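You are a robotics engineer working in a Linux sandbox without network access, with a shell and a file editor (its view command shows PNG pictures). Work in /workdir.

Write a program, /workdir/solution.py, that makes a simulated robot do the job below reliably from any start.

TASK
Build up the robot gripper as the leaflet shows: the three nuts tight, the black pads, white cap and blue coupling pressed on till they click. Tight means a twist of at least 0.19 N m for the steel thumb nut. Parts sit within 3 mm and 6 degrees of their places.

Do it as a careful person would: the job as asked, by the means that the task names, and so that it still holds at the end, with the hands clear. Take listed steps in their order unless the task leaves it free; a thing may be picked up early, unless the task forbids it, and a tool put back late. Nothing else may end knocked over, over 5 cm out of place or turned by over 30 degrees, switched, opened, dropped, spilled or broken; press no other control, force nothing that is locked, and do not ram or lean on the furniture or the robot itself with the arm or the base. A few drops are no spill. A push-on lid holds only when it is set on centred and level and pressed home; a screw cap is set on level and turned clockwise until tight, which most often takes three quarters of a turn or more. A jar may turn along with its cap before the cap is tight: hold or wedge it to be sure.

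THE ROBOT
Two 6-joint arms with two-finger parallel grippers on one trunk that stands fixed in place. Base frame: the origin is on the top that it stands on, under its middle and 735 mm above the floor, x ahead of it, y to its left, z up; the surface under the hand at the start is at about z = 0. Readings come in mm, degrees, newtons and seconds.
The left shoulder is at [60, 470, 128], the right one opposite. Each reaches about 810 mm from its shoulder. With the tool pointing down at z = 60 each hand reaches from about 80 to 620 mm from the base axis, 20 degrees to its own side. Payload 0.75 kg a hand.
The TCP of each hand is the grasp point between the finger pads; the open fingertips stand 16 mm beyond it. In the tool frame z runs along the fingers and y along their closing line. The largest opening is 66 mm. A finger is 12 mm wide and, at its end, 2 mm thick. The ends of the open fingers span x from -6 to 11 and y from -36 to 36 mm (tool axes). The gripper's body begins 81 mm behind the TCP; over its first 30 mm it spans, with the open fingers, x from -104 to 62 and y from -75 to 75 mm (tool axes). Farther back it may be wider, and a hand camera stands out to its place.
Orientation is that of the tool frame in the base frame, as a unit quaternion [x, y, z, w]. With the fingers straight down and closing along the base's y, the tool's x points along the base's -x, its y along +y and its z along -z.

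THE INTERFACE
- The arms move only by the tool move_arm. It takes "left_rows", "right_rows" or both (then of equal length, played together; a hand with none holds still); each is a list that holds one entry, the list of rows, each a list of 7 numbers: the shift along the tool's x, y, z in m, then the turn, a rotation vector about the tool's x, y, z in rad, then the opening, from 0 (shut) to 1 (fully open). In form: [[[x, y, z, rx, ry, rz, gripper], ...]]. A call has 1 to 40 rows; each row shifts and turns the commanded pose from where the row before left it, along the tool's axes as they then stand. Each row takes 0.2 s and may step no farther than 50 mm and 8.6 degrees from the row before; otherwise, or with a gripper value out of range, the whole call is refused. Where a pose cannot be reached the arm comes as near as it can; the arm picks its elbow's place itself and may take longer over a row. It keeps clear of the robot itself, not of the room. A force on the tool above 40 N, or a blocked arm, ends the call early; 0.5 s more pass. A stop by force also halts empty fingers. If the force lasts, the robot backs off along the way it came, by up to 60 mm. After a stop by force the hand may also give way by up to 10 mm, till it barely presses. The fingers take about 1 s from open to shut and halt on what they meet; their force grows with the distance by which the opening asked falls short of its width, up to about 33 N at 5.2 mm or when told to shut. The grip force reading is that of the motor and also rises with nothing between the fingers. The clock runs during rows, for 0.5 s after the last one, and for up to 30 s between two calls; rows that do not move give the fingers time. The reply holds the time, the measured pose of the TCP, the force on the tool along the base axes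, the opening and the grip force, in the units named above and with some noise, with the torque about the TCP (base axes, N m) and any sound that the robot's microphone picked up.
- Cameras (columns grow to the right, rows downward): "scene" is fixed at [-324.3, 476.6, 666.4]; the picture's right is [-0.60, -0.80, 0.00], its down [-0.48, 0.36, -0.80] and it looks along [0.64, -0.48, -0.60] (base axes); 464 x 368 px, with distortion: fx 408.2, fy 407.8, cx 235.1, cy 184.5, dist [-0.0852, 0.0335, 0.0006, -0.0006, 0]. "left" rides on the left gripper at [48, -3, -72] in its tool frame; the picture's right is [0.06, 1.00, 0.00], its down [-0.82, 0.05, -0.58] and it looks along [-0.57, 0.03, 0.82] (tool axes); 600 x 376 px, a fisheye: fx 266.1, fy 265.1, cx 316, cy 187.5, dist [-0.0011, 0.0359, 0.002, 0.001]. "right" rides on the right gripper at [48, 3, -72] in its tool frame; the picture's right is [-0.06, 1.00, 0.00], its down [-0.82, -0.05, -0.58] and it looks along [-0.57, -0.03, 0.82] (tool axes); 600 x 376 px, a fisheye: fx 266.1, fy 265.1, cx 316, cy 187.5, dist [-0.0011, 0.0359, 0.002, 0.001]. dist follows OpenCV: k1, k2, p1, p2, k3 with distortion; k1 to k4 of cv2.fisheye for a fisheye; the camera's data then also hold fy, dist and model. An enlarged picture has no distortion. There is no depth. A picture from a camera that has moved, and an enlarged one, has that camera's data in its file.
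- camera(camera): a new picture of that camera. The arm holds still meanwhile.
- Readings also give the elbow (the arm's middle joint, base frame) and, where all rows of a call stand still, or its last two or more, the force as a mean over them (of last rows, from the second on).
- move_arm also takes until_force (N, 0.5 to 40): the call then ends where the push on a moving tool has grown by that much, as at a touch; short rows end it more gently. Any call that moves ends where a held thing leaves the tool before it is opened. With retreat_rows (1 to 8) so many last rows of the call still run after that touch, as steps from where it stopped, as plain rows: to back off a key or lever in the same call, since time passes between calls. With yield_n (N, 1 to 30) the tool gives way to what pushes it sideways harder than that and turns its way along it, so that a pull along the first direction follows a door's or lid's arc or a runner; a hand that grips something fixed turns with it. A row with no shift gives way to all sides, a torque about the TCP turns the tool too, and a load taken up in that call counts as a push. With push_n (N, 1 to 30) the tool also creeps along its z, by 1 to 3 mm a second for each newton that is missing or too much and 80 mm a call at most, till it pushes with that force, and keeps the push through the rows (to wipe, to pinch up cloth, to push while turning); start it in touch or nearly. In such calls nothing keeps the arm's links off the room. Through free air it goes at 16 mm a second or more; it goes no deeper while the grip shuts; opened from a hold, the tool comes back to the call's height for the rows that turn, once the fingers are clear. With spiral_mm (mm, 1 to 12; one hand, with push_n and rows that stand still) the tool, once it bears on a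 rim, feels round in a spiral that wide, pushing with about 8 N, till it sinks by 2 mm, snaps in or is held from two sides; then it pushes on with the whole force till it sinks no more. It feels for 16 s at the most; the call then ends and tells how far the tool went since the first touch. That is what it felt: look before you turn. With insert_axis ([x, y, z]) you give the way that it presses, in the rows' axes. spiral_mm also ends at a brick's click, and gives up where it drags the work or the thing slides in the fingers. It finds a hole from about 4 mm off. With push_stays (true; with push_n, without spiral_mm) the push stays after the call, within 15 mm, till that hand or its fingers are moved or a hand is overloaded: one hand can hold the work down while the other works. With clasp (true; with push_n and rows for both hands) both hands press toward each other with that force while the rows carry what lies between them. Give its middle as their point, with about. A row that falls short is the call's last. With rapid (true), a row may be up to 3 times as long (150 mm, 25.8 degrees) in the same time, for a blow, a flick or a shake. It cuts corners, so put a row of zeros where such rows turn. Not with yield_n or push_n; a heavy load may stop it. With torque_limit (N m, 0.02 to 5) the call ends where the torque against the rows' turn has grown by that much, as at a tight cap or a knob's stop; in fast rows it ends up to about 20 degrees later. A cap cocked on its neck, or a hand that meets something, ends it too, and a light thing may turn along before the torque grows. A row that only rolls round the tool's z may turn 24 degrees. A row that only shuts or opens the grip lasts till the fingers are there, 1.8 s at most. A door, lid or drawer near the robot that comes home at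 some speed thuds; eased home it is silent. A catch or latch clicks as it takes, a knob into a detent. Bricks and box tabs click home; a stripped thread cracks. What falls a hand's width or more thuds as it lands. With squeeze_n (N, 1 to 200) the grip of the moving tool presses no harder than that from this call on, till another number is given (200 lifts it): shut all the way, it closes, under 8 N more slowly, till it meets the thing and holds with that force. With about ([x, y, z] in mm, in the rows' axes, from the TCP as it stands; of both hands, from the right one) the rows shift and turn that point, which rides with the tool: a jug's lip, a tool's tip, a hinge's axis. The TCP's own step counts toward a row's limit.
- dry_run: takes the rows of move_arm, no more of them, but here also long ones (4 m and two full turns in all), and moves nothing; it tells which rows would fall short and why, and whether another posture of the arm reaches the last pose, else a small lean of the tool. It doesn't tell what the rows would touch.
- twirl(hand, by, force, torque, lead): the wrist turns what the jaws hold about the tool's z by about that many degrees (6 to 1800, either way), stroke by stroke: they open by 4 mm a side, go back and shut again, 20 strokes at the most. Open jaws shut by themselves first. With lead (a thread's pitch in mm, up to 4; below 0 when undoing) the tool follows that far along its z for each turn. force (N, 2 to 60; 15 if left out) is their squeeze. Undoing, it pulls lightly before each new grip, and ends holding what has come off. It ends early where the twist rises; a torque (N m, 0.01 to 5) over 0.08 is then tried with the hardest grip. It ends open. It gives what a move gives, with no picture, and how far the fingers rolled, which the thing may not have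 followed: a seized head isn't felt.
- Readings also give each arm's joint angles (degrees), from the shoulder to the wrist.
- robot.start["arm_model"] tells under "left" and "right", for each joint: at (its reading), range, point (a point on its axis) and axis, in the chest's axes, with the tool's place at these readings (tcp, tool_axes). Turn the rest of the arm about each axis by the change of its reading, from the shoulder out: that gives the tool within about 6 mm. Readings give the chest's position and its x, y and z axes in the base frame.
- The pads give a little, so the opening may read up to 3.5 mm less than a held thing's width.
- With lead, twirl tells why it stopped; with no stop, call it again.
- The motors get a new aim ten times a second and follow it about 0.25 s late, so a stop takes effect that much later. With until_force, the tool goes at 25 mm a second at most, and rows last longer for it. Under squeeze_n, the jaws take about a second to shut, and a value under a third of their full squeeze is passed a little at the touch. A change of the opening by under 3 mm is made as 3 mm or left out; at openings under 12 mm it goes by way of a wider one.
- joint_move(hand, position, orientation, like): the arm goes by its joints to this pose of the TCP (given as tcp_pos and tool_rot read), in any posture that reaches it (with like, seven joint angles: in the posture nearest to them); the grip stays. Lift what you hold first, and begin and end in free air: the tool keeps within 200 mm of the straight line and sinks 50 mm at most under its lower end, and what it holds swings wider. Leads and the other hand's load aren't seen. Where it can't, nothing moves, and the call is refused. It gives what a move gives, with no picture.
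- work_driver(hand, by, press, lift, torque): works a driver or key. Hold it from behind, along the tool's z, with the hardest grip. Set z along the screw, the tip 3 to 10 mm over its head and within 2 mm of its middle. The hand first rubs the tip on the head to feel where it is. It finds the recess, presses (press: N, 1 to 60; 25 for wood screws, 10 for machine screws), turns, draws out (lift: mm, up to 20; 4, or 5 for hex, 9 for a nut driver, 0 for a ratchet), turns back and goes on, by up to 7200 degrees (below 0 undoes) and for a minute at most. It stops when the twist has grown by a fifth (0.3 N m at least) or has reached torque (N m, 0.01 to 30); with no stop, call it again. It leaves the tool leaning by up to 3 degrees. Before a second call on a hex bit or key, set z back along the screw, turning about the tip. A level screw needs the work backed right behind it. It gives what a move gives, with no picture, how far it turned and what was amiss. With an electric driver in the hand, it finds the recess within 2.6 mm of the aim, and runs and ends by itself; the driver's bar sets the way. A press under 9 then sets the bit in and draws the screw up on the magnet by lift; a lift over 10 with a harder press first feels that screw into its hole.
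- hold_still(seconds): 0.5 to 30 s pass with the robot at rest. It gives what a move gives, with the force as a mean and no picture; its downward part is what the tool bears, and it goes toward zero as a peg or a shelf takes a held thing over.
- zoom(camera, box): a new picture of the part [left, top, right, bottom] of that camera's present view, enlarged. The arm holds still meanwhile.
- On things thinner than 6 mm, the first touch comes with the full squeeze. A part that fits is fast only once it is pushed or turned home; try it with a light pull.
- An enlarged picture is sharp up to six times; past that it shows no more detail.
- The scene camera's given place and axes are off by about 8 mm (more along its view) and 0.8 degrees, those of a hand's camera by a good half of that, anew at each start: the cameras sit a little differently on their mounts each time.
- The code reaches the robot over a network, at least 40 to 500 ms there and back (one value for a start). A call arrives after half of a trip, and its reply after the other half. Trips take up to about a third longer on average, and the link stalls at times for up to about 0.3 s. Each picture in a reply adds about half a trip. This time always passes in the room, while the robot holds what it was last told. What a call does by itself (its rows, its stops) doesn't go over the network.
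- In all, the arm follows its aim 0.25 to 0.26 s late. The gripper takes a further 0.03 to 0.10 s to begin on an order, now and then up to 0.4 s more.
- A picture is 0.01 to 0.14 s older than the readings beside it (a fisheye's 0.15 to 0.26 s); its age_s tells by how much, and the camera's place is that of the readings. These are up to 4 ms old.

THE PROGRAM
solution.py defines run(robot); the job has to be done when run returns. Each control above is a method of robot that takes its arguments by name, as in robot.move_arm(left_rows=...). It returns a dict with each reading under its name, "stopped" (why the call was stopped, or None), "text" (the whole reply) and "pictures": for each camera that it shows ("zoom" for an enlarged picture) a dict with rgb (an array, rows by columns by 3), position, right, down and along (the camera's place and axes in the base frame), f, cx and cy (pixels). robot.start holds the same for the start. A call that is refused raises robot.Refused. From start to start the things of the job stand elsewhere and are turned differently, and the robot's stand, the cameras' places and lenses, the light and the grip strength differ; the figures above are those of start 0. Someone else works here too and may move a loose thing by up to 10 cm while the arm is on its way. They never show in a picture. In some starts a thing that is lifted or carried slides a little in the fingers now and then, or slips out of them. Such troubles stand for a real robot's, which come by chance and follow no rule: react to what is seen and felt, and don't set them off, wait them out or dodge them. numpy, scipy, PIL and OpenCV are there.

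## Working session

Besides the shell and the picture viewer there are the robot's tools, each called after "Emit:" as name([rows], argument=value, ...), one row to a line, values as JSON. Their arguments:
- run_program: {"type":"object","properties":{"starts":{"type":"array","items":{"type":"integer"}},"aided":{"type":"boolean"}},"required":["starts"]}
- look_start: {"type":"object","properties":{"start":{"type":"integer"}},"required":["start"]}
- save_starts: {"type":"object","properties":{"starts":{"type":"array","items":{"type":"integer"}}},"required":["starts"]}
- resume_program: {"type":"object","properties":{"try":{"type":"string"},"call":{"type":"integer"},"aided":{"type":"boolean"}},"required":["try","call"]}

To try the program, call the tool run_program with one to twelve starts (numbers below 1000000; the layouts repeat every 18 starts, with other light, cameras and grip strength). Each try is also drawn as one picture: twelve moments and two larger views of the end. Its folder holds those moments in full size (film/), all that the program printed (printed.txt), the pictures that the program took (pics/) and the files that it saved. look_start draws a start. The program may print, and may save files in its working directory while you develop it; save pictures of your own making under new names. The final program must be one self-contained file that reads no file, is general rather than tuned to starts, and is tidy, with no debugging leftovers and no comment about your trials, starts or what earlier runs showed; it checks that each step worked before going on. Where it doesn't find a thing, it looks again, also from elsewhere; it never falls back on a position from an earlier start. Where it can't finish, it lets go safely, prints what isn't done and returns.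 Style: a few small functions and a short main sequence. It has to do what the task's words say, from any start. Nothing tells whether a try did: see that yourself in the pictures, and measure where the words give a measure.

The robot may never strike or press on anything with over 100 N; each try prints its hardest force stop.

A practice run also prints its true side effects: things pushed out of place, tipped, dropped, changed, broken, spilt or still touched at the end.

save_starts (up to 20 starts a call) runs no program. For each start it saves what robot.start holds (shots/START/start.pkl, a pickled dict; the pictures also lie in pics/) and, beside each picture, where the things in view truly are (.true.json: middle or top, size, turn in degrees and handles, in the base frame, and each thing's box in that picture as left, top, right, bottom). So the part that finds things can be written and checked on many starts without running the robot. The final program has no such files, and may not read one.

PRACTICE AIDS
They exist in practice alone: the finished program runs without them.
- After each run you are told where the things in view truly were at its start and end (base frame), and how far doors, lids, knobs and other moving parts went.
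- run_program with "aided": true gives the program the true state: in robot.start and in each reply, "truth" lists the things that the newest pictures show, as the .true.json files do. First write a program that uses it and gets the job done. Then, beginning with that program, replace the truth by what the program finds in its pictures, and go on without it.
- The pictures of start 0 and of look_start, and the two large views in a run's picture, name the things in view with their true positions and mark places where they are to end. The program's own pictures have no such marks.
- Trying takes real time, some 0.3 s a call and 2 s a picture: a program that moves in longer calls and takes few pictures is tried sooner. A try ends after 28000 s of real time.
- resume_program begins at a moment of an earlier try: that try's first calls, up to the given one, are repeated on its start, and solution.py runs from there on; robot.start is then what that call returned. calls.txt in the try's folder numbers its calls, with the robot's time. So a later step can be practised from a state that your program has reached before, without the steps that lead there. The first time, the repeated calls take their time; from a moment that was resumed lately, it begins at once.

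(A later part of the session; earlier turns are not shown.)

View /workdir/v/a.png

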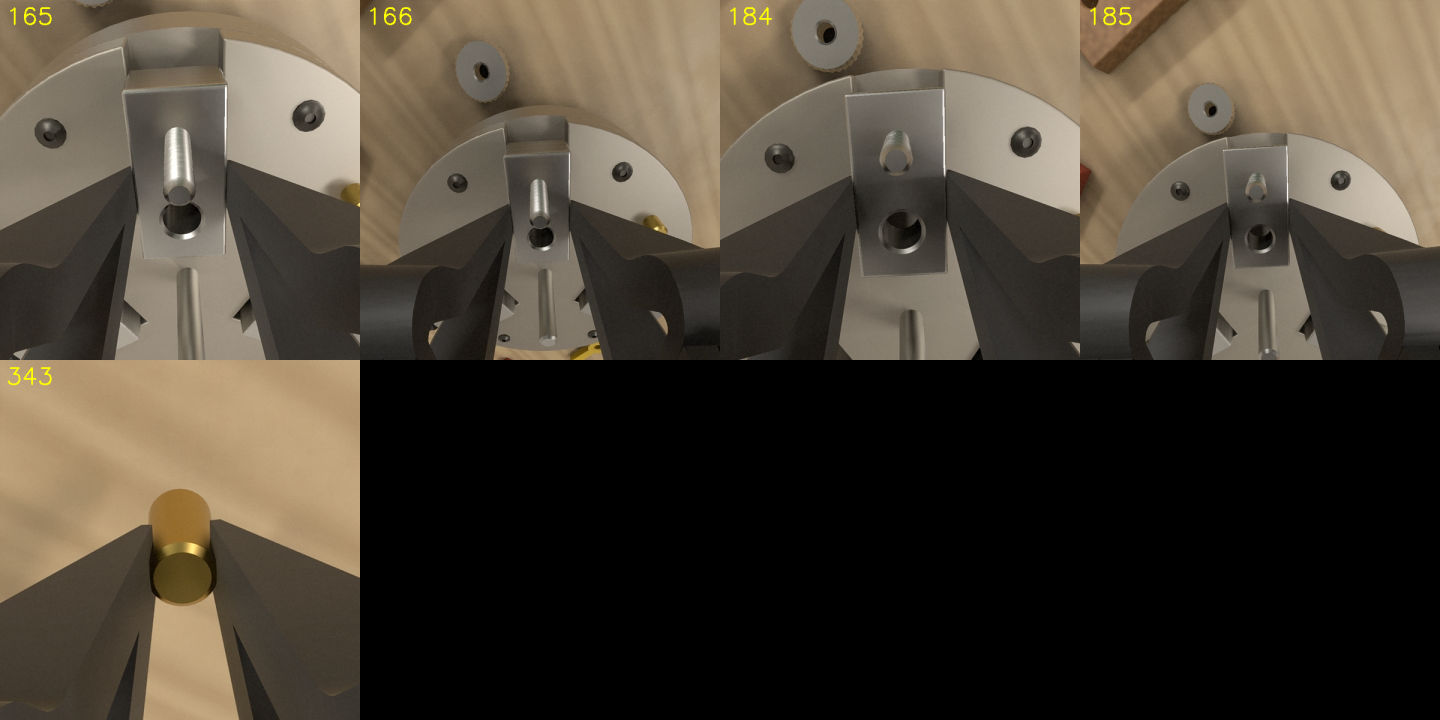

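```bash
cd /workdir; ls; wc -l src/*.py; cat src/h_calib.py
```

```text
__pycache__
ba0.py
build.py
cal1.pkl
cal2.pkl
cal3.pkl
cal4.pkl
det.sh
dev0.py
devlib.py
devlib_old.py
dr.sh
e1.py
e2.py
e3.py
ed.py
ev.sh
kin.py
lg.sh
log.py
log.txt
lr.sh
lx.sh
mon.sh
mont.py
pics
runs
sh.py
shots
solution.py
src
src_bak1
src_bak2
src_bak3
src_bak4
src_bak5
src_bak6
start0
t1.py
t10.py
t11.py
t12.py
t13.py
t14.py
t15.py
t16.py
t17.py
t18.py
t19.py
t2.py
t20.py
t21.py
t22.py
t23.py
t24.py
t25.py
t26.py
t27.py
t28.py
t29.py
t3.py
t30.py
t31.py
t32.py
t33.py
t34.py
t35.py
t36.py
t37.py
t38.py
t39.py
t4.py
t40.py
t41.py
t42.py
t43.py
t44.py
t45.py
t46.py
t47.py
t48.py
t49.py
t5.py
t50.py
t51.py
t52.py
t53.py
t54.py
t55.py
t56.py
t57.py
t58.py
t6.py
t7.py
t8.py
t9.py
v
x1.py
x10.py
x11.py
x2.py
x3.py
x4.py
x5.py
x6.py
x7.py
x8.py
x9.py
   12 src/0_head.py
   70 src/a_geometry.py
   84 src/b_shapes.py
  186 src/c_vision.py
  108 src/d_kin.py
  134 src/e_parts.py
  168 src/f_arm.py
  110 src/g_scene.py
  148 src/h_calib.py
  205 src/i_find.py
   90 src/i_strays.py
  122 src/j_plan.py
  256 src/k_handle.py
   79 src/l_fasten.py
  141 src/m_main.py
 1913 total
# ---------------------------------------------------------------- colours

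def hues(view):
    """Per pixel: how red and how yellow it is, whatever its brightness."""
    tone = np.log(cv2.GaussianBlur(view.rgb.astype(np.float32), (0, 0), 1.3) + 6)
    return tone[..., :2] - tone[..., 1:]


def silhouette(view, solids, grow=0):
    """The pixels that (shape, pose) pairs cover."""
    mask = np.zeros(view.rgb.shape[:2], np.uint8)
    for shape, pose in solids:
        for corners in shape.corners:
            local = apply(inv(view.pose) @ pose, corners)
            if local[:, 2].min() > 1:
                pixels = (view.centre + view.f * local[:, :2] / local[:, 2:]).clip(-3e4, 3e4)
                cv2.fillConvexPoly(mask, cv2.convexHull(pixels.astype(np.int32)), 1)
    return cv2.dilate(mask, cv2.getStructuringElement(cv2.MORPH_ELLIPSE, (2 * grow + 1,) * 2)) > 0


def learn_wood(arm, views):
    """The table's hue in this arm's camera is the commonest warm one."""
    found = np.vstack([hues(view)[::8, ::8].reshape(-1, 2) for view in views if view.arm is arm])
    arm.wood = np.median(found[found.sum(1) > np.percentile(found.sum(1), 25)], axis=0)


def colours(view):
    """Per pixel: its colour, told from the table's."""
    if "colours" not in view.cache:
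        off = hues(view) - view.arm.wood
        hidden = silhouette(view, view.screens[:1], 6)
        plain = (np.abs(off).max(2) < 0.07) & ~hidden
        if plain.mean() > 0.1:
            off -= np.median(off[plain], axis=0)
        red, yellow = off[..., 0], off[..., 1]
        view.cache["colours"] = np.select(
            [hidden, red > 0.3 + np.maximum(yellow, 0), (red < -0.25) & (yellow > -0.1), yellow > 0.16,
             red + yellow < -0.75, 0.6 * red + yellow < -0.14, (red > 0.1) & (yellow > -0.05)],
            [HIDDEN, RED, OTHER, GOLD, BLUE, GREY, CORK], WOOD).astype(np.uint8)
    return view.cache["colours"]


CELL = 4.0
GRID = np.stack(np.meshgrid(np.arange(-60, 700, CELL), np.arange(-600, 600, CELL), indexing="ij"), -1)


def colours_at(views, height):
    """Per view and per cell of the grid at that height: the colour seen there."""
    points = np.dstack([GRID, np.full(GRID.shape[:2], height)])
    return np.array([cv2.remap(colours(view), view.project(points).astype(np.float32), None, cv2.INTER_NEAREST,
                               borderValue=HIDDEN) for view in views])


# ---------------------------------------------------------------- the body, and calibrating on it

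def find_body(scene, views):
    """Look for a grey disc with table round it, and fit the body there."""
    seen = colours_at(views, TOP)
    grey = ((seen == GREY).sum(0) / np.maximum((seen != HIDDEN).sum(0), 1)).astype(np.float32)
    radius = np.hypot(*np.mgrid[-30:31, -30:31]) * CELL
    disc, ring = radius < 72, (radius > 92) & (radius < 115)
    score = cv2.filter2D(grey, -1, disc / disc.sum() - ring / ring.sum()) + 1e-3 * (seen != HIDDEN).any(0)
    for thing in scene.fixtures:
        score[np.linalg.norm(GRID - thing.pose[:2, 3], axis=2) < 150] = -1
    middle = np.r_[GRID.reshape(-1, 2)[score.argmax()], TOP]
    scene.body = Thing(BODY, shift(*middle))
    scene.things.append(scene.body)
    for arm in sorted(scene.arms, key=lambda arm: arm is not views[-1].arm):
        for far in (230, 280):
            way = vantage(scene, arm, middle, far)
            if way:
                scene.go(arm, way[1])
                view = arm.look(middle, 105)
                tries = [fit([view], scene.body.shape, shift(*middle) @ rz(yaw), [12, 12, 8, 2, 2, 12]) for yaw in range(0, 120, 30)]
                pose = max(tries, key=lambda t: t[1])[0]
                pose, score = max((fit([view], scene.body.shape, pose @ rz(yaw), [1] * 6) for yaw in (0, 120, 240)), key=lambda t: t[1])[:2]
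                if score > 0.6:
                    scene.body.pose = shift(*pose[:2, 3], TOP) @ rz(yaw_of(pose))
                    return True
    scene.things.remove(scene.body)
    return False


ERROR_SIZES = np.array([1.2, 0.6, 0.6, 3.0, 2.5, 3.0, 4, 4, 8, 0.6, 0.6, 0.6])
SIGHTINGS = ((0, 0, 200), (70, 25, 170), (140, 0, 170), (140, -35, 200), (50, -35, 170), (-50, -35, 200),
             (-140, -30, 170), (-140, 10, 220), (-70, 25, 190), (0, 20, 160))  # heading, lean, distance


def adjust(scene, sightings, tips):
    """Find the arms' errors and the body's pose that suit all sightings of the body and of the fingertips."""
    def misfit(x):
        body = inv(shift(*x[:3]) @ rz(x[3]))
        errors = dict(zip(scene.arms, x[4:].reshape(2, 12)))
        gaps = [six_of(body @ forward(arm.side, read + errors[arm][:6]) @ MOUNT[arm.side] @ nudge(errors[arm][6:]) @ seen)
                * [3, 3, 3, 7, 7, 7] for arm, read, seen in sightings]
        gaps += [six_of(MOUNT[arm.side] @ nudge(errors[arm][6:]) @ seen) * [3, 3, 3, 0, 0, 2] for arm, seen in tips]
        return np.r_[np.ravel(gaps), (x[2] - TOP) / 0.5, x[4:] / np.tile(ERROR_SIZES, 2)]

    x = np.r_[scene.body.pose[:3, 3], yaw_of(scene.body.pose), np.ravel([arm.errors for arm in scene.arms])]
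    x = least_squares(misfit, least_squares(misfit, x, max_nfev=4).x, loss="soft_l1", f_scale=2, max_nfev=6).x
    scene.body.pose = shift(*x[:3]) @ rz(x[3])
    for arm, errors in zip(scene.arms, x[4:].reshape(2, 12)):
        arm.errors = errors


def calibrate(scene):
    """Let each hand's camera look at the body from all round; tells whether both have seen enough of it."""
    sightings, tips = [], []
    for arm in sorted(scene.arms, key=lambda arm: arm is not scene.busy):
        count = 0
        for heading, lean, far in SIGHTINGS:
            middle = scene.body.pose[:3, 3]
            outward = np.degrees(np.arctan2(*(middle - shoulder(arm.side))[1::-1]))
            way = vantage(scene, arm, middle, far, [lean, lean * 0.7, lean - 12], outward + heading + np.array([0, -15, 15]))
            if way:
                scene.go(arm, way[1])
                view = arm.look(middle, 90)
                sigma = np.array([12, 12, 12, 3.5, 3.5, 3.5]) / (1, 1.7, 2.5, 3.5, 5)[min(count, 4)]
                pose, score, _ = max((fit([view], scene.body.shape, scene.body.pose, sigma * k) for k in (0.4, 1)), key=lambda t: t[1])
                say('calib', arm.side, heading, lean, six_of(inv(scene.body.pose) @ pose), round(score, 2))  # DEV
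                if score > 0.65:
                    count += 1
                    sightings.append((arm, view.read, inv(view.pose) @ pose))
                    view.screens = []
                    pose, score, _ = fit([view], fingertips(view.width), view.tool, [1, 1, 1.5, 0.05, 0.05, 0.5])
                    if count > 3 and score > 0.75:
                        tips.append((arm, inv(view.pose) @ pose))
                    adjust(scene, sightings, tips)
        say('errors', arm.side, arm.errors, six_of(scene.body.pose))  # DEV
        if count < 4:
            return False
    return True


def survey(scene, offset=0.0):
    """Views of the whole table within reach, from above."""
    views = []
    for arm in sorted(scene.arms, key=lambda arm: arm is not scene.busy):
        spots = ((290, 420), (470, 420), (480, 250), (280, 255), (100, 260), (110, 85), (280, 85), (450, 80))
        for x, y in spots[::-1 if scene.busy is arm else 1]:
            point = np.array([x + offset, offset / 2 - SIGN[arm.side] * y, 0])
            way = vantage(scene, arm, point, 350)
            if way:
                scene.go(arm, way[1])
                views.append(arm.look(point, 150))
    return views
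```

```bash
cd /workdir; cat src/0_head.py src/a_geometry.py src/f_arm.py
```

```text
import collections
import contextlib
import functools
import itertools

import cv2
import numpy as np
from scipy.optimize import least_squares
from scipy.spatial import ConvexHull
from scipy.spatial.transform import Rotation


# ---------------------------------------------------------------- geometry
# Lengths are in mm and angles in degrees; a pose is a 4 x 4 matrix.

def unit(v):
    v = np.asarray(v, float)
    return v / (np.linalg.norm(v, axis=-1, keepdims=True) + 1e-12)


def turn(vector):
    pose = np.eye(4)
    pose[:3, :3] = cv2.Rodrigues(np.radians(np.asarray(vector, float)))[0]
    return pose


def rx(angle):
    return turn([angle, 0, 0])


def ry(angle):
    return turn([0, angle, 0])


def rz(angle):
    return turn([0, 0, angle])


def shift(x=0.0, y=0.0, z=0.0):
    pose = np.eye(4)
    pose[:3, 3] = x, y, z
    return pose


def nudge(six):
    """The pose that a shift and a rotation vector make."""
    pose = turn(six[3:])
    pose[:3, 3] = six[:3]
    return pose


def six_of(pose):
    return np.r_[pose[:3, 3], Rotation.from_matrix(pose[:3, :3]).as_rotvec(degrees=True)]


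def inv(pose):
    out = np.eye(4)
    out[:3, :3] = pose[:3, :3].T
    out[:3, 3] = -pose[:3, :3].T @ pose[:3, 3]
    return out


def apply(pose, points):
    return np.asarray(points, float) @ pose[:3, :3].T + pose[:3, 3]


def yaw_of(pose):
    return np.degrees(np.arctan2(pose[1, 0], pose[0, 0]))


def wrap(angle, period=360.0):
    return (angle + period / 2) % period - period / 2


def angle_between(a, b):
    return np.degrees(np.arccos(np.clip(unit(a) @ unit(b), -1, 1)))


def distance(a, b):
    return np.linalg.norm(a[:3, 3] - b[:3, 3])


# ---------------------------------------------------------------- an arm

class Mishap(Exception):
    """Something has not gone as planned."""


def upward(tool):
    """The steepest way up that the open fingers can take."""
    return unit([0, 0, 1] - tool[2, 1] * tool[:3, 1])


class Arm:
    """One arm. Its poses are true ones: the readings with the errors that the calibration has found."""

    def __init__(self, robot, side):
        self.robot, self.side, self.lens = robot, side, robot.start["pictures"].get(side)
        self.errors = np.zeros(12)  # of the six joints, then of the camera's mount
        self.slack = PLAY.copy()  # the side of its dead band on which each joint's command stands
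        self.lead = -self.slack  # how far else the commands have to lead the joints
        self.opening, self.home = FULL, False  # home: whether the last part has clicked or has got tight
        self.adrift = True  # whether the robot's command may differ from the one kept here
        self.kind = self.held = None  # the part between the fingers, and its pose in the tool's frame
        self.note(robot.start)
        self.anchor()

    def note(self, reply):
        """Take in a reply; the TCP's place is read more finely than the joints."""
        self.reply, self.width = reply, reply[self.side + "_grip_width"]
        self.home = "snap" in reply["text"] or "click" in reply["text"] or self.home and "pop" not in reply["text"]
        self.adrift = "out of reach" in reply["text"] or self.adrift
        q = np.delete(reply[self.side + "_joint angles"], 2)
        here = forward(self.side, q)[:3, 3]
        rates = np.array([forward(self.side, q + step)[:3, 3] - here for step in np.eye(6) * 0.01]).T / 0.01
        self.read = q + np.linalg.pinv(rates) @ (reply[self.side + "_tcp_pos"] - here)

    @property
    def joints(self):
        return self.read + self.errors[:6]

    @property
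    def pose(self):
        return forward(self.side, self.joints)

    @property
    def mount(self):
        return MOUNT[self.side] @ nudge(self.errors[6:])

    @property
    def aim(self):
        return forward(self.side, self.aimed)

    @property
    def load(self):
        """Points of what the fingers hold, in the tool's frame."""
        return apply(self.held, self.kind.points) if self.kind else PINCH[None, :3, 3]

    def spare(self, q):
        """How far a posture keeps off the joints' ends; takes arrays too."""
        return np.minimum(q - self.errors[:6] - LOWEST, HIGHEST - q + self.errors[:6]).min(-1)

    def anchor(self):
        """Take the command to stand where the arm does, as it does after a stop."""
        self.aimed = self.edge = self.joints
        self.command, self.adrift = forward(self.side, self.read), True

    def align(self):
        """In free air: set the robot's command to the one kept here."""
        turned = Rotation.from_matrix(self.command[:3, :3]).as_quat()
        with contextlib.suppress(self.robot.Refused):
            self.note(self.robot.joint_move(hand=self.side, position=self.command[:3, 3].tolist(),
                                            orientation=turned.tolist(), like=self.reply[self.side + "_joint angles"]))
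            self.adrift = False

    def follow(self, path, **options):
        """Pass through joint postures, leading each joint over its dead band; tells whether the torque limit ended that."""
        rows = []
        for q in path:
            onward = (q - self.edge) * np.sign(self.slack)
            turns = onward < -0.03 - PLAY / 4
            self.slack, self.edge = np.where(turns, -self.slack, self.slack), np.where(turns | (onward > 0), q, self.edge)
            before, self.aimed = self.command, q
            self.command = forward(self.side, np.clip(q - self.errors[:6] + self.lead + self.slack, LOWEST - 3.5, HIGHEST + 3.5))
            step = six_of(inv(before) @ self.command)
            pieces = int(max(np.linalg.norm(step[:3]) / 49, np.linalg.norm(step[3:]) / 8.4)) + 1
            for k in range(pieces):
                row = six_of(inv(nudge(step * k / pieces)) @ nudge(step * (k + 1) / pieces))
                rows.append([*(row[:3] / 1000).tolist(), *np.radians(row[3:]).tolist(), self.opening / FULL])
        for first in range(0, len(rows), 40):
            try:
                self.note(self.robot.move_arm(**{self.side + "_rows": [rows[first:first + 40]]}, **options))
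            except self.robot.Refused as refusal:
                self.reply = dict(self.reply, stopped=str(refusal))
            if self.reply["stopped"]:
                self.anchor()
                if "torque grew" in self.reply["stopped"]:
                    return True
                raise Mishap(self.reply["stopped"])
        return False

    def learn(self, share=1.0):
        """In free air: lead the command from now on by that share of what the arm has fallen short."""
        self.lead = np.clip(self.lead + share * (self.aimed - self.joints), -3, 3)

    def line(self, goal, pace=12.0):
        """Go straight to a pose from the one last aimed at, pace mm a row."""
        start = self.aim
        way = six_of(inv(start) @ goal)
        count = int(max(np.linalg.norm(way[:3]) / pace, np.linalg.norm(way[3:]) / 5)) + 1
        shares = np.r_[np.arange(1, count), count - 0.3, count] / count
        self.follow([inverse(self.side, start @ nudge(way * share)) for share in shares])

    def rise(self, far, up):
        self.line(shift(*far * up) @ self.aim, 8)

    def push(self, done, give):
        """Aim lower and lower till done() holds, or till the tool trails by that much or pushes hard; tells which."""
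        while not done():
            if (self.pose - self.aim)[2, 3] > give or self.reply[self.side + "_force"][2] > 30:
                return False
            self.line(shift(z=-3) @ self.aim, 3)
            say('    push', (self.pose - self.aim)[:3, 3], self.pose[2, 3].round(1), self.reply[self.side + '_force'], self.home)  # DEV
        return True

    def ease(self):
        """Take back a push."""
        self.line(shift(z=max((self.pose - self.aim)[2, 3] - 1, 0)) @ self.aim, 4)

    def roll(self, angle, dwell=0, **options):
        """Turn the last joint alone, to that angle, and stay there for some rows."""
        path = np.linspace(self.aimed, np.r_[self.aimed[:5], angle], int(abs(angle - self.aimed[5]) / 8) + 2)
        return self.follow([*path[1:], *[path[-1]] * dwell], **options)

    def reach(self, goal, within=0.6, point=PINCH, tries=6, up=None):
        """Come down on a pose, and again till a point that rides with the tool stands that near its place.

        The tool rights itself a little on the way down, so that every joint ends up on the same side of its dead band."""
        out = unit((goal[:3, 3] - shoulder(self.side)) * [1, 1, 0])
        lean = np.cross(-goal[:3, 2], 1.7 * np.cross([0, 0, 1], out) - 1.4 * out)
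        pivot, up = shift(*(goal @ point)[:3, 3]), upward(goal) if up is None else up
        path = [inverse(self.side, shift(*far * up) @ pivot @ turn(share * lean) @ inv(pivot) @ goal)
                for far, share in ((14, 0.3), (26, 1), (26, 1), (18, 0.65), (10, 0.3), (4.5, 0.1), (1.2, 0), (0, 0))]
        lead, off = self.lead, np.zeros(3)
        for attempt in range(tries):
            self.follow((sweep(self.side, [self.aimed, path[1]], 15) if attempt == 0 else path[:2]) + path[2:])
            before, off = off, (self.pose @ point - goal @ point)[:3, 3]
            say('      reach', off, round(np.linalg.norm(six_of(inv(goal) @ self.pose)[3:]), 2))  # DEV
            if np.hypot(*off[:2]) < within * (1 + 0.1 * attempt) and abs(off[2]) < 1.2 + within:
                break
            if np.linalg.norm(before) > 5 and off @ before > 0.7 * before @ before:
                self.lead = lead
                self.follow([self.joints])
                raise Mishap("something holds the hand back")
            self.learn(1.0 if np.linalg.norm(off * [1, 1, 0.5]) > 1.8 else 0.6)

    def grip(self, opening, **options):
        self.opening = float(np.clip(opening, 0, FULL))
        self.follow([self.aimed], **options)

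    def look(self, point, radius):
        """An enlarged view of the ball of that radius round a point."""
        x, y, z = apply(inv(self.pose @ self.mount), point)
        middle = [self.lens["cx"], self.lens["cy"]] + self.lens["f"] * np.arctan2(np.hypot(x, y), z) * unit([x, y])
        half = int(np.clip(self.lens["f"] * np.arctan2(radius, np.linalg.norm([x, y, z])), 50, 150))
        u, v = np.clip(middle, half, np.array(self.lens["rgb"].shape[1::-1]) - half).astype(int).tolist()
        picture = self.robot.zoom(camera=self.side, box=[u - half, v - half, u + half, v + half])["pictures"]["zoom"]
        return View(picture, self)
```

```bash
cd /workdir; cat src/b_shapes.py src/c_vision.py src/d_kin.py
```

```text
# ---------------------------------------------------------------- shapes

class Shape:
    """Edges to look for in pictures, and convex solids that hide things or stand in the way."""

    def __init__(self, pitch=1.0):
        self.pitch = pitch
        self.points, self.tangents = np.zeros((0, 3)), np.zeros((0, 3))
        self.solids, self.corners, self.rods, self.radius = [], [], [], 0.0

    def add(self, points, tangents):
        self.points = np.vstack([self.points, points])
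        self.tangents = np.vstack([self.tangents, tangents])
        return self

    def line(self, a, b):
        a, b = np.array(a, float), np.array(b, float)
        count = max(2, int(np.linalg.norm(b - a) / self.pitch))
        share = (np.arange(count)[:, None] + 1) / (count + 1)
        return self.add(a + share * (b - a), np.tile(unit(b - a), (count, 1)))

    def path(self, corners, z, pose=np.eye(4)):
        corners = apply(pose, [(x, y, z) for x, y in corners])
        for a, b in zip(corners, corners[1:]):
            self.line(a, b)
        return self

    def ring(self, radius, z, x=0.0, y=0.0, first=0.0, last=360.0):
        count = max(12, int(np.radians(last - first) * radius / self.pitch))
        a = np.radians(first + (np.arange(count) + 0.5) * (last - first) / count)
        return self.add(np.c_[x + radius * np.cos(a), y + radius * np.sin(a), np.full(count, z)],
                        np.c_[-np.sin(a), np.cos(a), np.zeros(count)])

    def hull(self, corners):
        planes = np.unique(ConvexHull(corners).equations.round(5), axis=0)
        self.solids.append(planes * [1, 1, 1, -1])
        self.corners.append(np.array(corners, float))
        self.radius = max(self.radius, np.linalg.norm(corners, axis=1).max())
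        return self

    def block(self, xs, ys, zs, pose=np.eye(4)):
        return self.hull(apply(pose, list(itertools.product(xs, ys, zs))))

    def box(self, xs, ys, zs):
        rim = [(xs[i], ys[j]) for i, j in ((0, 0), (1, 0), (1, 1), (0, 1), (0, 0))]
        for x, y in rim[:4]:
            self.line((x, y, zs[0]), (x, y, zs[1]))
        return self.path(rim, zs[0]).path(rim, zs[1]).block(xs, ys, zs)

    def drum(self, radius, low, high, x=0.0, y=0.0):
        a = np.radians(np.arange(0, 360, 15))
        return self.hull([(x + radius * np.cos(b), y + radius * np.sin(b), z) for b in a for z in (low, high)])

    def rod(self, radius, low, high, x=0.0, y=0.0):
        """A drum whose two sides show as edges."""
        self.rods.append((radius, low, high, x, y))
        return self.drum(radius, low, high, x, y)

    def join(self, other, pose):
        """Take in another shape that stands upright at that pose."""
        for corners in other.corners:
            self.hull(apply(pose, corners))
        self.rods += [(r, low + pose[2, 3], high + pose[2, 3], *apply(pose, [x, y, 0])[:2])
                      for r, low, high, x, y in other.rods]
        every = round(self.pitch / other.pitch)
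        return self.add(apply(pose, other.points[::every]), other.tangents[::every] @ pose[:3, :3].T)

    def edges_from(self, eye):
        points, tangents = [self.points], [self.tangents]
        for radius, low, high, x, y in self.rods:
            count = max(2, int((high - low) / self.pitch))
            z = low + (np.arange(count) + 0.5) * (high - low) / count
            off = max(np.hypot(eye[0] - x, eye[1] - y), radius + 0.01)
            for side in (-1, 1):
                a = np.arctan2(eye[1] - y, eye[0] - x) + side * np.arccos(radius / off)
                points.append(np.c_[0 * z + x + radius * np.cos(a), 0 * z + y + radius * np.sin(a), z])
                tangents.append(np.tile([0.0, 0.0, 1.0], (count, 1)))
        return np.vstack(points), np.vstack(tangents)

    def gaps(self, points):
        """For each point, a lower bound of its distance from the solids."""
        return np.min([(points @ planes[:, :3].T - planes[:, 3]).max(1) for planes in self.solids], 0)


# ---------------------------------------------------------------- fitting shapes to pictures

class View:
    """An enlarged picture from a hand's camera."""

    def __init__(self, picture, arm):
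        self.rgb, self.arm, self.width = picture["rgb"], arm, arm.width
        self.f, self.centre = picture["f"], np.array([picture["cx"], picture["cy"]])
        told = shift(*picture["position"])
        told[:3, :3] = Rotation.from_matrix(np.transpose([picture[k] for k in ("right", "down", "along")])).as_matrix()
        self.read = inverse(arm.side, told @ inv(MOUNT[arm.side]))
        self.cache = {}
        self.place()

    def place(self):
        """Work out where the camera stood, with the arm's present calibration."""
        self.tool = forward(self.arm.side, self.read + self.arm.errors[:6])
        self.pose = self.tool @ self.arm.mount
        self.screens = [(fingers(round(self.width)), self.tool)]

    def project(self, points):
        local = apply(inv(self.pose), points)
        return self.centre + self.f * local[..., :2] / np.maximum(local[..., 2:], 1.0)

    def on_plane(self, pixels, height):
        pixels = np.asarray(pixels, float)
        rays = np.concatenate([(pixels - self.centre) / self.f, np.ones(pixels.shape[:-1] + (1,))], -1)
        rays = rays @ self.pose[:3, :3].T
        return self.pose[:3, 3] + rays * (height - self.pose[2, 3]) / np.minimum(rays[..., 2:], -1e-3)

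    def slopes(self, sigma):
        """The colour gradient's tensor (xx, xy, yy) at one scale."""
        if sigma not in self.cache:
            smooth = cv2.GaussianBlur(np.log(self.rgb.astype(np.float32) + 20), (0, 0), sigma)
            gx = cv2.Sobel(smooth, cv2.CV_32F, 1, 0, scale=sigma / 8)
            gy = cv2.Sobel(smooth, cv2.CV_32F, 0, 1, scale=sigma / 8)
            self.cache[sigma] = np.dstack([(a * b).mean(2) for a, b in ((gx, gx), (gx, gy), (gy, gy))])
        return self.cache[sigma]

    def edges(self, blur):
        """How surely (0 to 255) an edge of each of 12 directions passes near each pixel."""
        key = ("edges", blur)
        if key not in self.cache:
            if blur:
                size = 2 * int(round(blur * 0.6)) + 1
                disc = cv2.getStructuringElement(cv2.MORPH_RECT, (size, size))
                maps = [cv2.GaussianBlur(cv2.dilate(m, disc), (0, 0), blur * 0.7) for m in self.edges(0)]
            else:
                xx, xy, yy = cv2.split(self.slopes(1.3))
                total = xx + yy + 1e-9
                strength = total / (total + EDGE_STEP ** 2)
                c, s = (xx - yy) / total, 2 * xy / total
                maps = [np.uint8(255 * strength * np.clip(c * np.cos(a) + s * np.sin(a), 0, 1) ** 3 + 0.5)
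                        for a in np.arange(12, dtype=np.float32) * np.float32(np.pi / 6)]
            self.cache[key] = np.array(maps)
        return self.cache[key]


EDGE_STEP = 0.018


def blocked(points, eye, planes):
    """Which points the convex solid (rows of n, d with n x <= d) hides from the eye."""
    rate = (eye - points) @ planes[:, :3].T
    room = planes[:, 3] - 0.15 - points @ planes[:, :3].T
    t = room / np.where(np.abs(rate) < 1e-9, 1e-9, rate)
    enter = np.where(rate < 0, t, 0).max(1)
    leave = np.where(rate >= 0, t, 1).min(1)
    return enter < leave


class Outline:
    """The edge points of a shape that a view can see, and how they move with the shape's pose."""

    def __init__(self, view, shape, pose, framed=True):
        self.view = view
        eye = apply(inv(pose), view.pose[:3, 3])
        points, tangents = shape.edges_from(eye)
        world = apply(pose, points)
        pixels = view.project(world)
        seen = (pixels > 4).all(1) & (pixels < np.array(view.rgb.shape[1::-1]) - 5).all(1) | (not framed)
        for other, where in [(shape, pose)] + view.screens:
            back = inv(where)
            for planes in other.solids:
                seen[seen] = ~blocked(apply(back, world[seen]), apply(back, view.pose[:3, 3]), planes)
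        self.seen = seen
        self.points, self.pixels = points[seen], pixels[seen]
        along = unit(view.project(apply(pose, self.points + 0.1 * tangents[seen])) - self.pixels)
        self.normals = along[:, ::-1] * [1, -1]
        self.sector = np.round(np.arctan2(self.normals[:, 1], self.normals[:, 0]) * 12 / np.pi).astype(int) % 12
        self.motion = np.stack([(view.project(apply(pose @ nudge(step), self.points)) - self.pixels) / 0.01
                                for step in np.eye(6) * 0.01], -1)

    def support(self, steps, blur):
        """Per step of the pose and per point: how well the picture shows that edge."""
        maps = self.view.edges(blur)
        u, v = (np.int32(np.float32(steps) @ np.float32(self.motion[:, k].T) + np.float32(self.pixels[:, k] + 0.5))
                .clip(0, maps.shape[2 - k] - 1) for k in (0, 1))
        return maps.take((np.int32(self.sector) * maps.shape[1] + v) * maps.shape[2] + u) / np.float32(255)

    def offsets(self, reach):
        """Per point: the distance in pixels to the likeliest edge across it, and its weight."""
        span = np.arange(-reach - 1, reach + 1.01, 0.5)
        at = (self.pixels[:, None] + span[None, :, None] * self.normals[:, None]).astype(np.float32)
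        tensor = cv2.remap(self.view.slopes(1.0), at[..., 0], at[..., 1], cv2.INTER_CUBIC,
                           borderMode=cv2.BORDER_REPLICATE)
        nx, ny = self.normals[:, :1], self.normals[:, 1:]
        power = np.maximum(tensor[..., 0] * nx * nx + 2 * tensor[..., 1] * nx * ny + tensor[..., 2] * ny * ny, 0)
        straight = power / (np.abs(tensor[..., 0] + tensor[..., 2]) + 1e-9)
        size = np.sqrt(power)
        left, mid, right = size[:, :-2], size[:, 1:-1], size[:, 2:]
        weight = (mid > left) * (mid >= right) * (power / (power + EDGE_STEP ** 2) * straight ** 3)[:, 1:-1]
        best = (weight * np.exp(-(span[1:-1] / reach) ** 2)).argmax(1)
        rows = np.arange(len(best))
        a, b, c = left[rows, best], mid[rows, best], right[rows, best]
        return span[1:-1][best] + 0.25 * (a - c) / np.minimum(a - 2 * b + c, -1e-9), weight[rows, best]


def outlines_of(views, shape, pose):
    return [o for o in (Outline(view, shape, pose) for view in views) if len(o.points) > 5]


def match(views, shape, pose):
    """The share of the shape's visible edges that the pictures bear out."""
    found = [o.support(np.zeros((1, 6)), 1.5)[0] for o in outlines_of(views, shape, pose)]
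    return float(np.concatenate(found).mean()) if found else 0.0


def evidence(view, shape, pose):
    """How many of the shape's edge points a picture bears out, less those that it doesn't."""
    return (Outline(view, shape, pose).support(np.zeros((1, 6)), 1.5) - 0.45).sum()


def search(views, shape, guess, spread):
    """Coarse to fine random search within the spread (6 x 6, a root of the covariance) of a guess."""
    random = np.random.default_rng(0)
    mean, root = np.zeros(6), np.eye(6)
    for _ in range(7):
        outlines = outlines_of(views, shape, guess @ nudge(spread @ mean))
        if not outlines:
            break
        wobble = np.mean([np.sqrt(((o.motion @ spread @ root) ** 2).sum((1, 2)).mean()) for o in outlines])
        blur = next((b for b in (12, 6, 3) if wobble > 3 * b), 1.5)
        tries = random.standard_normal((1200, 6)) @ root.T
        tries[0] = 0
        score = np.concatenate([o.support(tries @ spread.T, blur) for o in outlines], 1).mean(1)
        best = tries[np.argsort(0.002 * ((mean + tries) ** 2).sum(1) - score)[:30]]
        centre = best[:8].mean(0)
        root = np.linalg.cholesky((best - centre).T @ (best - centre) / 20 + 0.03 * root @ root.T)
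        mean = mean + centre
        if wobble < 2:
            break
    return guess @ nudge(spread @ mean)


def polish(views, shape, pose, guess, spread):
    """Least squares on the distances to the edges; gives the pose and what the pictures tell of it."""
    prior = np.linalg.inv(spread @ spread.T)
    told = np.zeros((6, 6))
    for reach, scale in ((5, 2.0), (3, 1.0), (2.5, 0.7), (2.5, 0.6)):
        outlines = outlines_of(views, shape, pose)
        if not outlines:
            break
        gaps, weights = (np.concatenate(x) for x in zip(*[o.offsets(reach) for o in outlines]))
        slope = np.concatenate([np.einsum("ni,nij->nj", o.normals, o.motion) for o in outlines])
        so_far, step = six_of(inv(guess) @ pose), np.zeros(6)
        for _ in range(6):
            w = 0.3 * weights / (1 + ((gaps - slope @ step) / scale) ** 2) ** 2
            told = slope.T @ (slope * w[:, None])
            step = np.linalg.solve(told + prior, slope.T @ (w * gaps) - prior @ so_far)
        pose = pose @ nudge(step)
    return pose, told


def fit(views, shape, guess, sigma, frame=None):
    """The pose near a guess at which the shape suits the pictures best, its match and its information.

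    sigma holds the guess's six uncertainties, along and about the axes of frame (else the shape's own)."""
    local = np.eye(4) if frame is None else inv(guess) @ frame
    spread = np.kron(np.eye(2), local[:3, :3])
    spread[:3, 3:] = np.radians(np.cross(local[:3, 3], local[:3, :3], axis=0))
    spread = spread * sigma
    pose, told = polish(views, shape, search(views, shape, guess, spread), guess, spread)
    return pose, match(views, shape, pose), told


# ---------------------------------------------------------------- the arms' kinematics

UPPER, UPPER_RISE, FOREARM, HAND = 305.85, 78.77, 300.0, 199.75
LOWEST = np.array([-120, -42, 21, -130, 18, -165])
HIGHEST = np.array([120, 64, 150, 130, 122, 165])
PLAY = np.array([0.15, 0.6, 0.22, 0.15, 0.18, 0.1])  # half of each joint's dead band
SIGN = {"left": -1, "right": 1}
MOUNT = {"left": nudge([47.5, -3.0, -70.7, -28.06, -26.45, 83.65]),
         "right": nudge([47.5, 2.9, -71.7, -26.87, -28.52, 90.24])}


def shoulder(side):
    return np.array([60.0, -470.0 * SIGN[side], 128.0])


def forward(side, q):
    """The pose of the TCP at six joint angles."""
    s = SIGN[side]
    elbow = shift(*shoulder(side)) @ rz(s * q[0]) @ ry(q[1] - UPPER_RISE) @ shift(UPPER)
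    wrist = elbow @ ry(q[2] - 90 + UPPER_RISE) @ shift(FOREARM)
    return wrist @ rx(s * q[3]) @ ry(q[4]) @ rx(s * q[5]) @ shift(HAND) @ ry(90)


def inverse(side, pose):
    """The joint angles, elbow up, that bring the TCP to a pose (or nearest, with a straight arm); takes arrays too."""
    s, (x, y, z, place) = SIGN[side], np.moveaxis(pose[..., :3, :], (-1, -2), (0, 1))
    wrist = ((place - HAND * z).T - shoulder(side)).T
    far = np.clip(np.linalg.norm(wrist, axis=0), 20, UPPER + FOREARM - 1e-6)
    rise, heading = np.arctan2(wrist[2], np.hypot(wrist[0], wrist[1])), np.arctan2(wrist[1], wrist[0])
    above = np.arccos((UPPER ** 2 + far ** 2 - FOREARM ** 2) / (2 * UPPER * far))
    below = np.arccos((FOREARM ** 2 + far ** 2 - UPPER ** 2) / (2 * FOREARM * far))

    def from_forearm(v):
        out, across = np.cos(heading) * v[0] + np.sin(heading) * v[1], np.cos(heading) * v[1] - np.sin(heading) * v[0]
        cos, sin = np.cos(below - rise), np.sin(below - rise)
        return cos * out - sin * v[2], across, sin * out + cos * v[2]

    x, y, z = map(from_forearm, (x, y, z))
    angles = [s * heading, -rise - above, above + below, s * np.arctan2(z[1], -z[2]), np.arccos(np.clip(z[0], -1, 1)),
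              s * np.arctan2(y[0], -x[0])]
    return np.degrees(np.stack(angles, -1)) + [0, UPPER_RISE, 90 - UPPER_RISE, 0, 0, 0]


def raised(side, q, height):
    """The posture with the tool that much higher, drawn in toward the shoulder if it has to be."""
    pose = shift(z=height) @ forward(side, q)
    wrist = pose[:3, 3] - HAND * pose[:3, 2] - shoulder(side)
    out = min(1.0, np.sqrt(max(592 ** 2 - wrist[2] ** 2, 0)) / np.hypot(*wrist[:2]))
    return np.clip(inverse(side, shift(*(wrist[:2] * (out - 1))) @ pose), LOWEST, HIGHEST) if height else q


def sweep(side, postures, pace=30.0):
    """Postures in between the given ones, no more than pace mm or 7 degrees apart."""
    path = []
    for a, b in zip(postures, postures[1:]):
        marks = [forward(side, q) for q in np.linspace(a, b, 9)]
        steps = np.array([six_of(inv(m) @ n) for m, n in zip(marks, marks[1:])]) * 8
        count = np.maximum(np.linalg.norm(steps[:, :3], axis=1) / pace, np.linalg.norm(steps[:, 3:], axis=1) / 7)
        path += list(np.linspace(a, b, int(np.ceil(count.max())) + 1)[1:])
    return path


# ---------------------------------------------------------------- the gripper

TIP_X, TIP_Z, FULL = 3.2, 16.8, 66.0  # the middle of the fingertips' end; the widest opening


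def finger_section(back, width, flares=(0.265, 0.265)):
    """The corners of one finger's cross-section, that far behind its tip."""
    xs = (-5.4 - flares[0] * back, 5.4 + flares[1] * back)
    return [(TIP_X + x, width / 2 + y, TIP_Z - back) for x in xs for y in (0.085 * back, 2 + 0.3 * back)]


@functools.lru_cache(maxsize=None)
def fingers(width):
    """Both fingers, a little oversized, as what they hide."""
    shape = Shape()
    corners = np.array(finger_section(0, width) + finger_section(66, width))
    for side in (-1, 1):
        shape.hull([(c + d) * [1, side, 1] for c in corners for d in itertools.product((-0.5, 0.5), repeat=3)])
    return shape


def fingertips(width):
    """The edges of the fingertips that the hand's camera sees."""
    shape = Shape()
    for side in (-1, 1):
        far, near, rim, root = np.array([(-2.14, width / 2, 16.85), (8.47, width / 2, 16.85),
                                         (8.47, width / 2 + 1.75, 16.85), (-7.93, width / 2 + 1.85, -5.15)]) * [1, side, 1]
        shape.line(root, far).line(far, near).line(near, rim)
    return shape


@functools.lru_cache(maxsize=None)
def skin(width):
    """Points on the gripper's skin, and the room that each of them needs."""
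    points = []
    for back in (0, 3, 6, 10, 14, 19, 24, 30, 37, 45, 54, 64, 75):
        a, b, c, d = np.array(finger_section(back, width, (0.36, 0.2)))
        count = 4 if back < 10 else 5
        points += [p * [1, side, 1] for p in (*np.linspace(a, c, count), *np.linspace(b, d, count)) for side in (-1, 1)]
    for xs, ys, zs in (((-22, 22), np.linspace(-75, 75, 11), (-72, -111)), ((36, 50, 62), (-12, 0, 12), (-62, -78, -95)),
                       (np.linspace(-104, -30, 6), (-24, 0, 24), (-83, -125)), ((-35, 35), (-35, 35), (-140, -170, -200))):
        points += list(itertools.product(xs, ys, zs))
    points = np.array(points, float)
    return points, 0.6 + 0.03 * (TIP_Z - points[:, 2]) + 0.05 * np.maximum(-40 - points[:, 2], 0)
```

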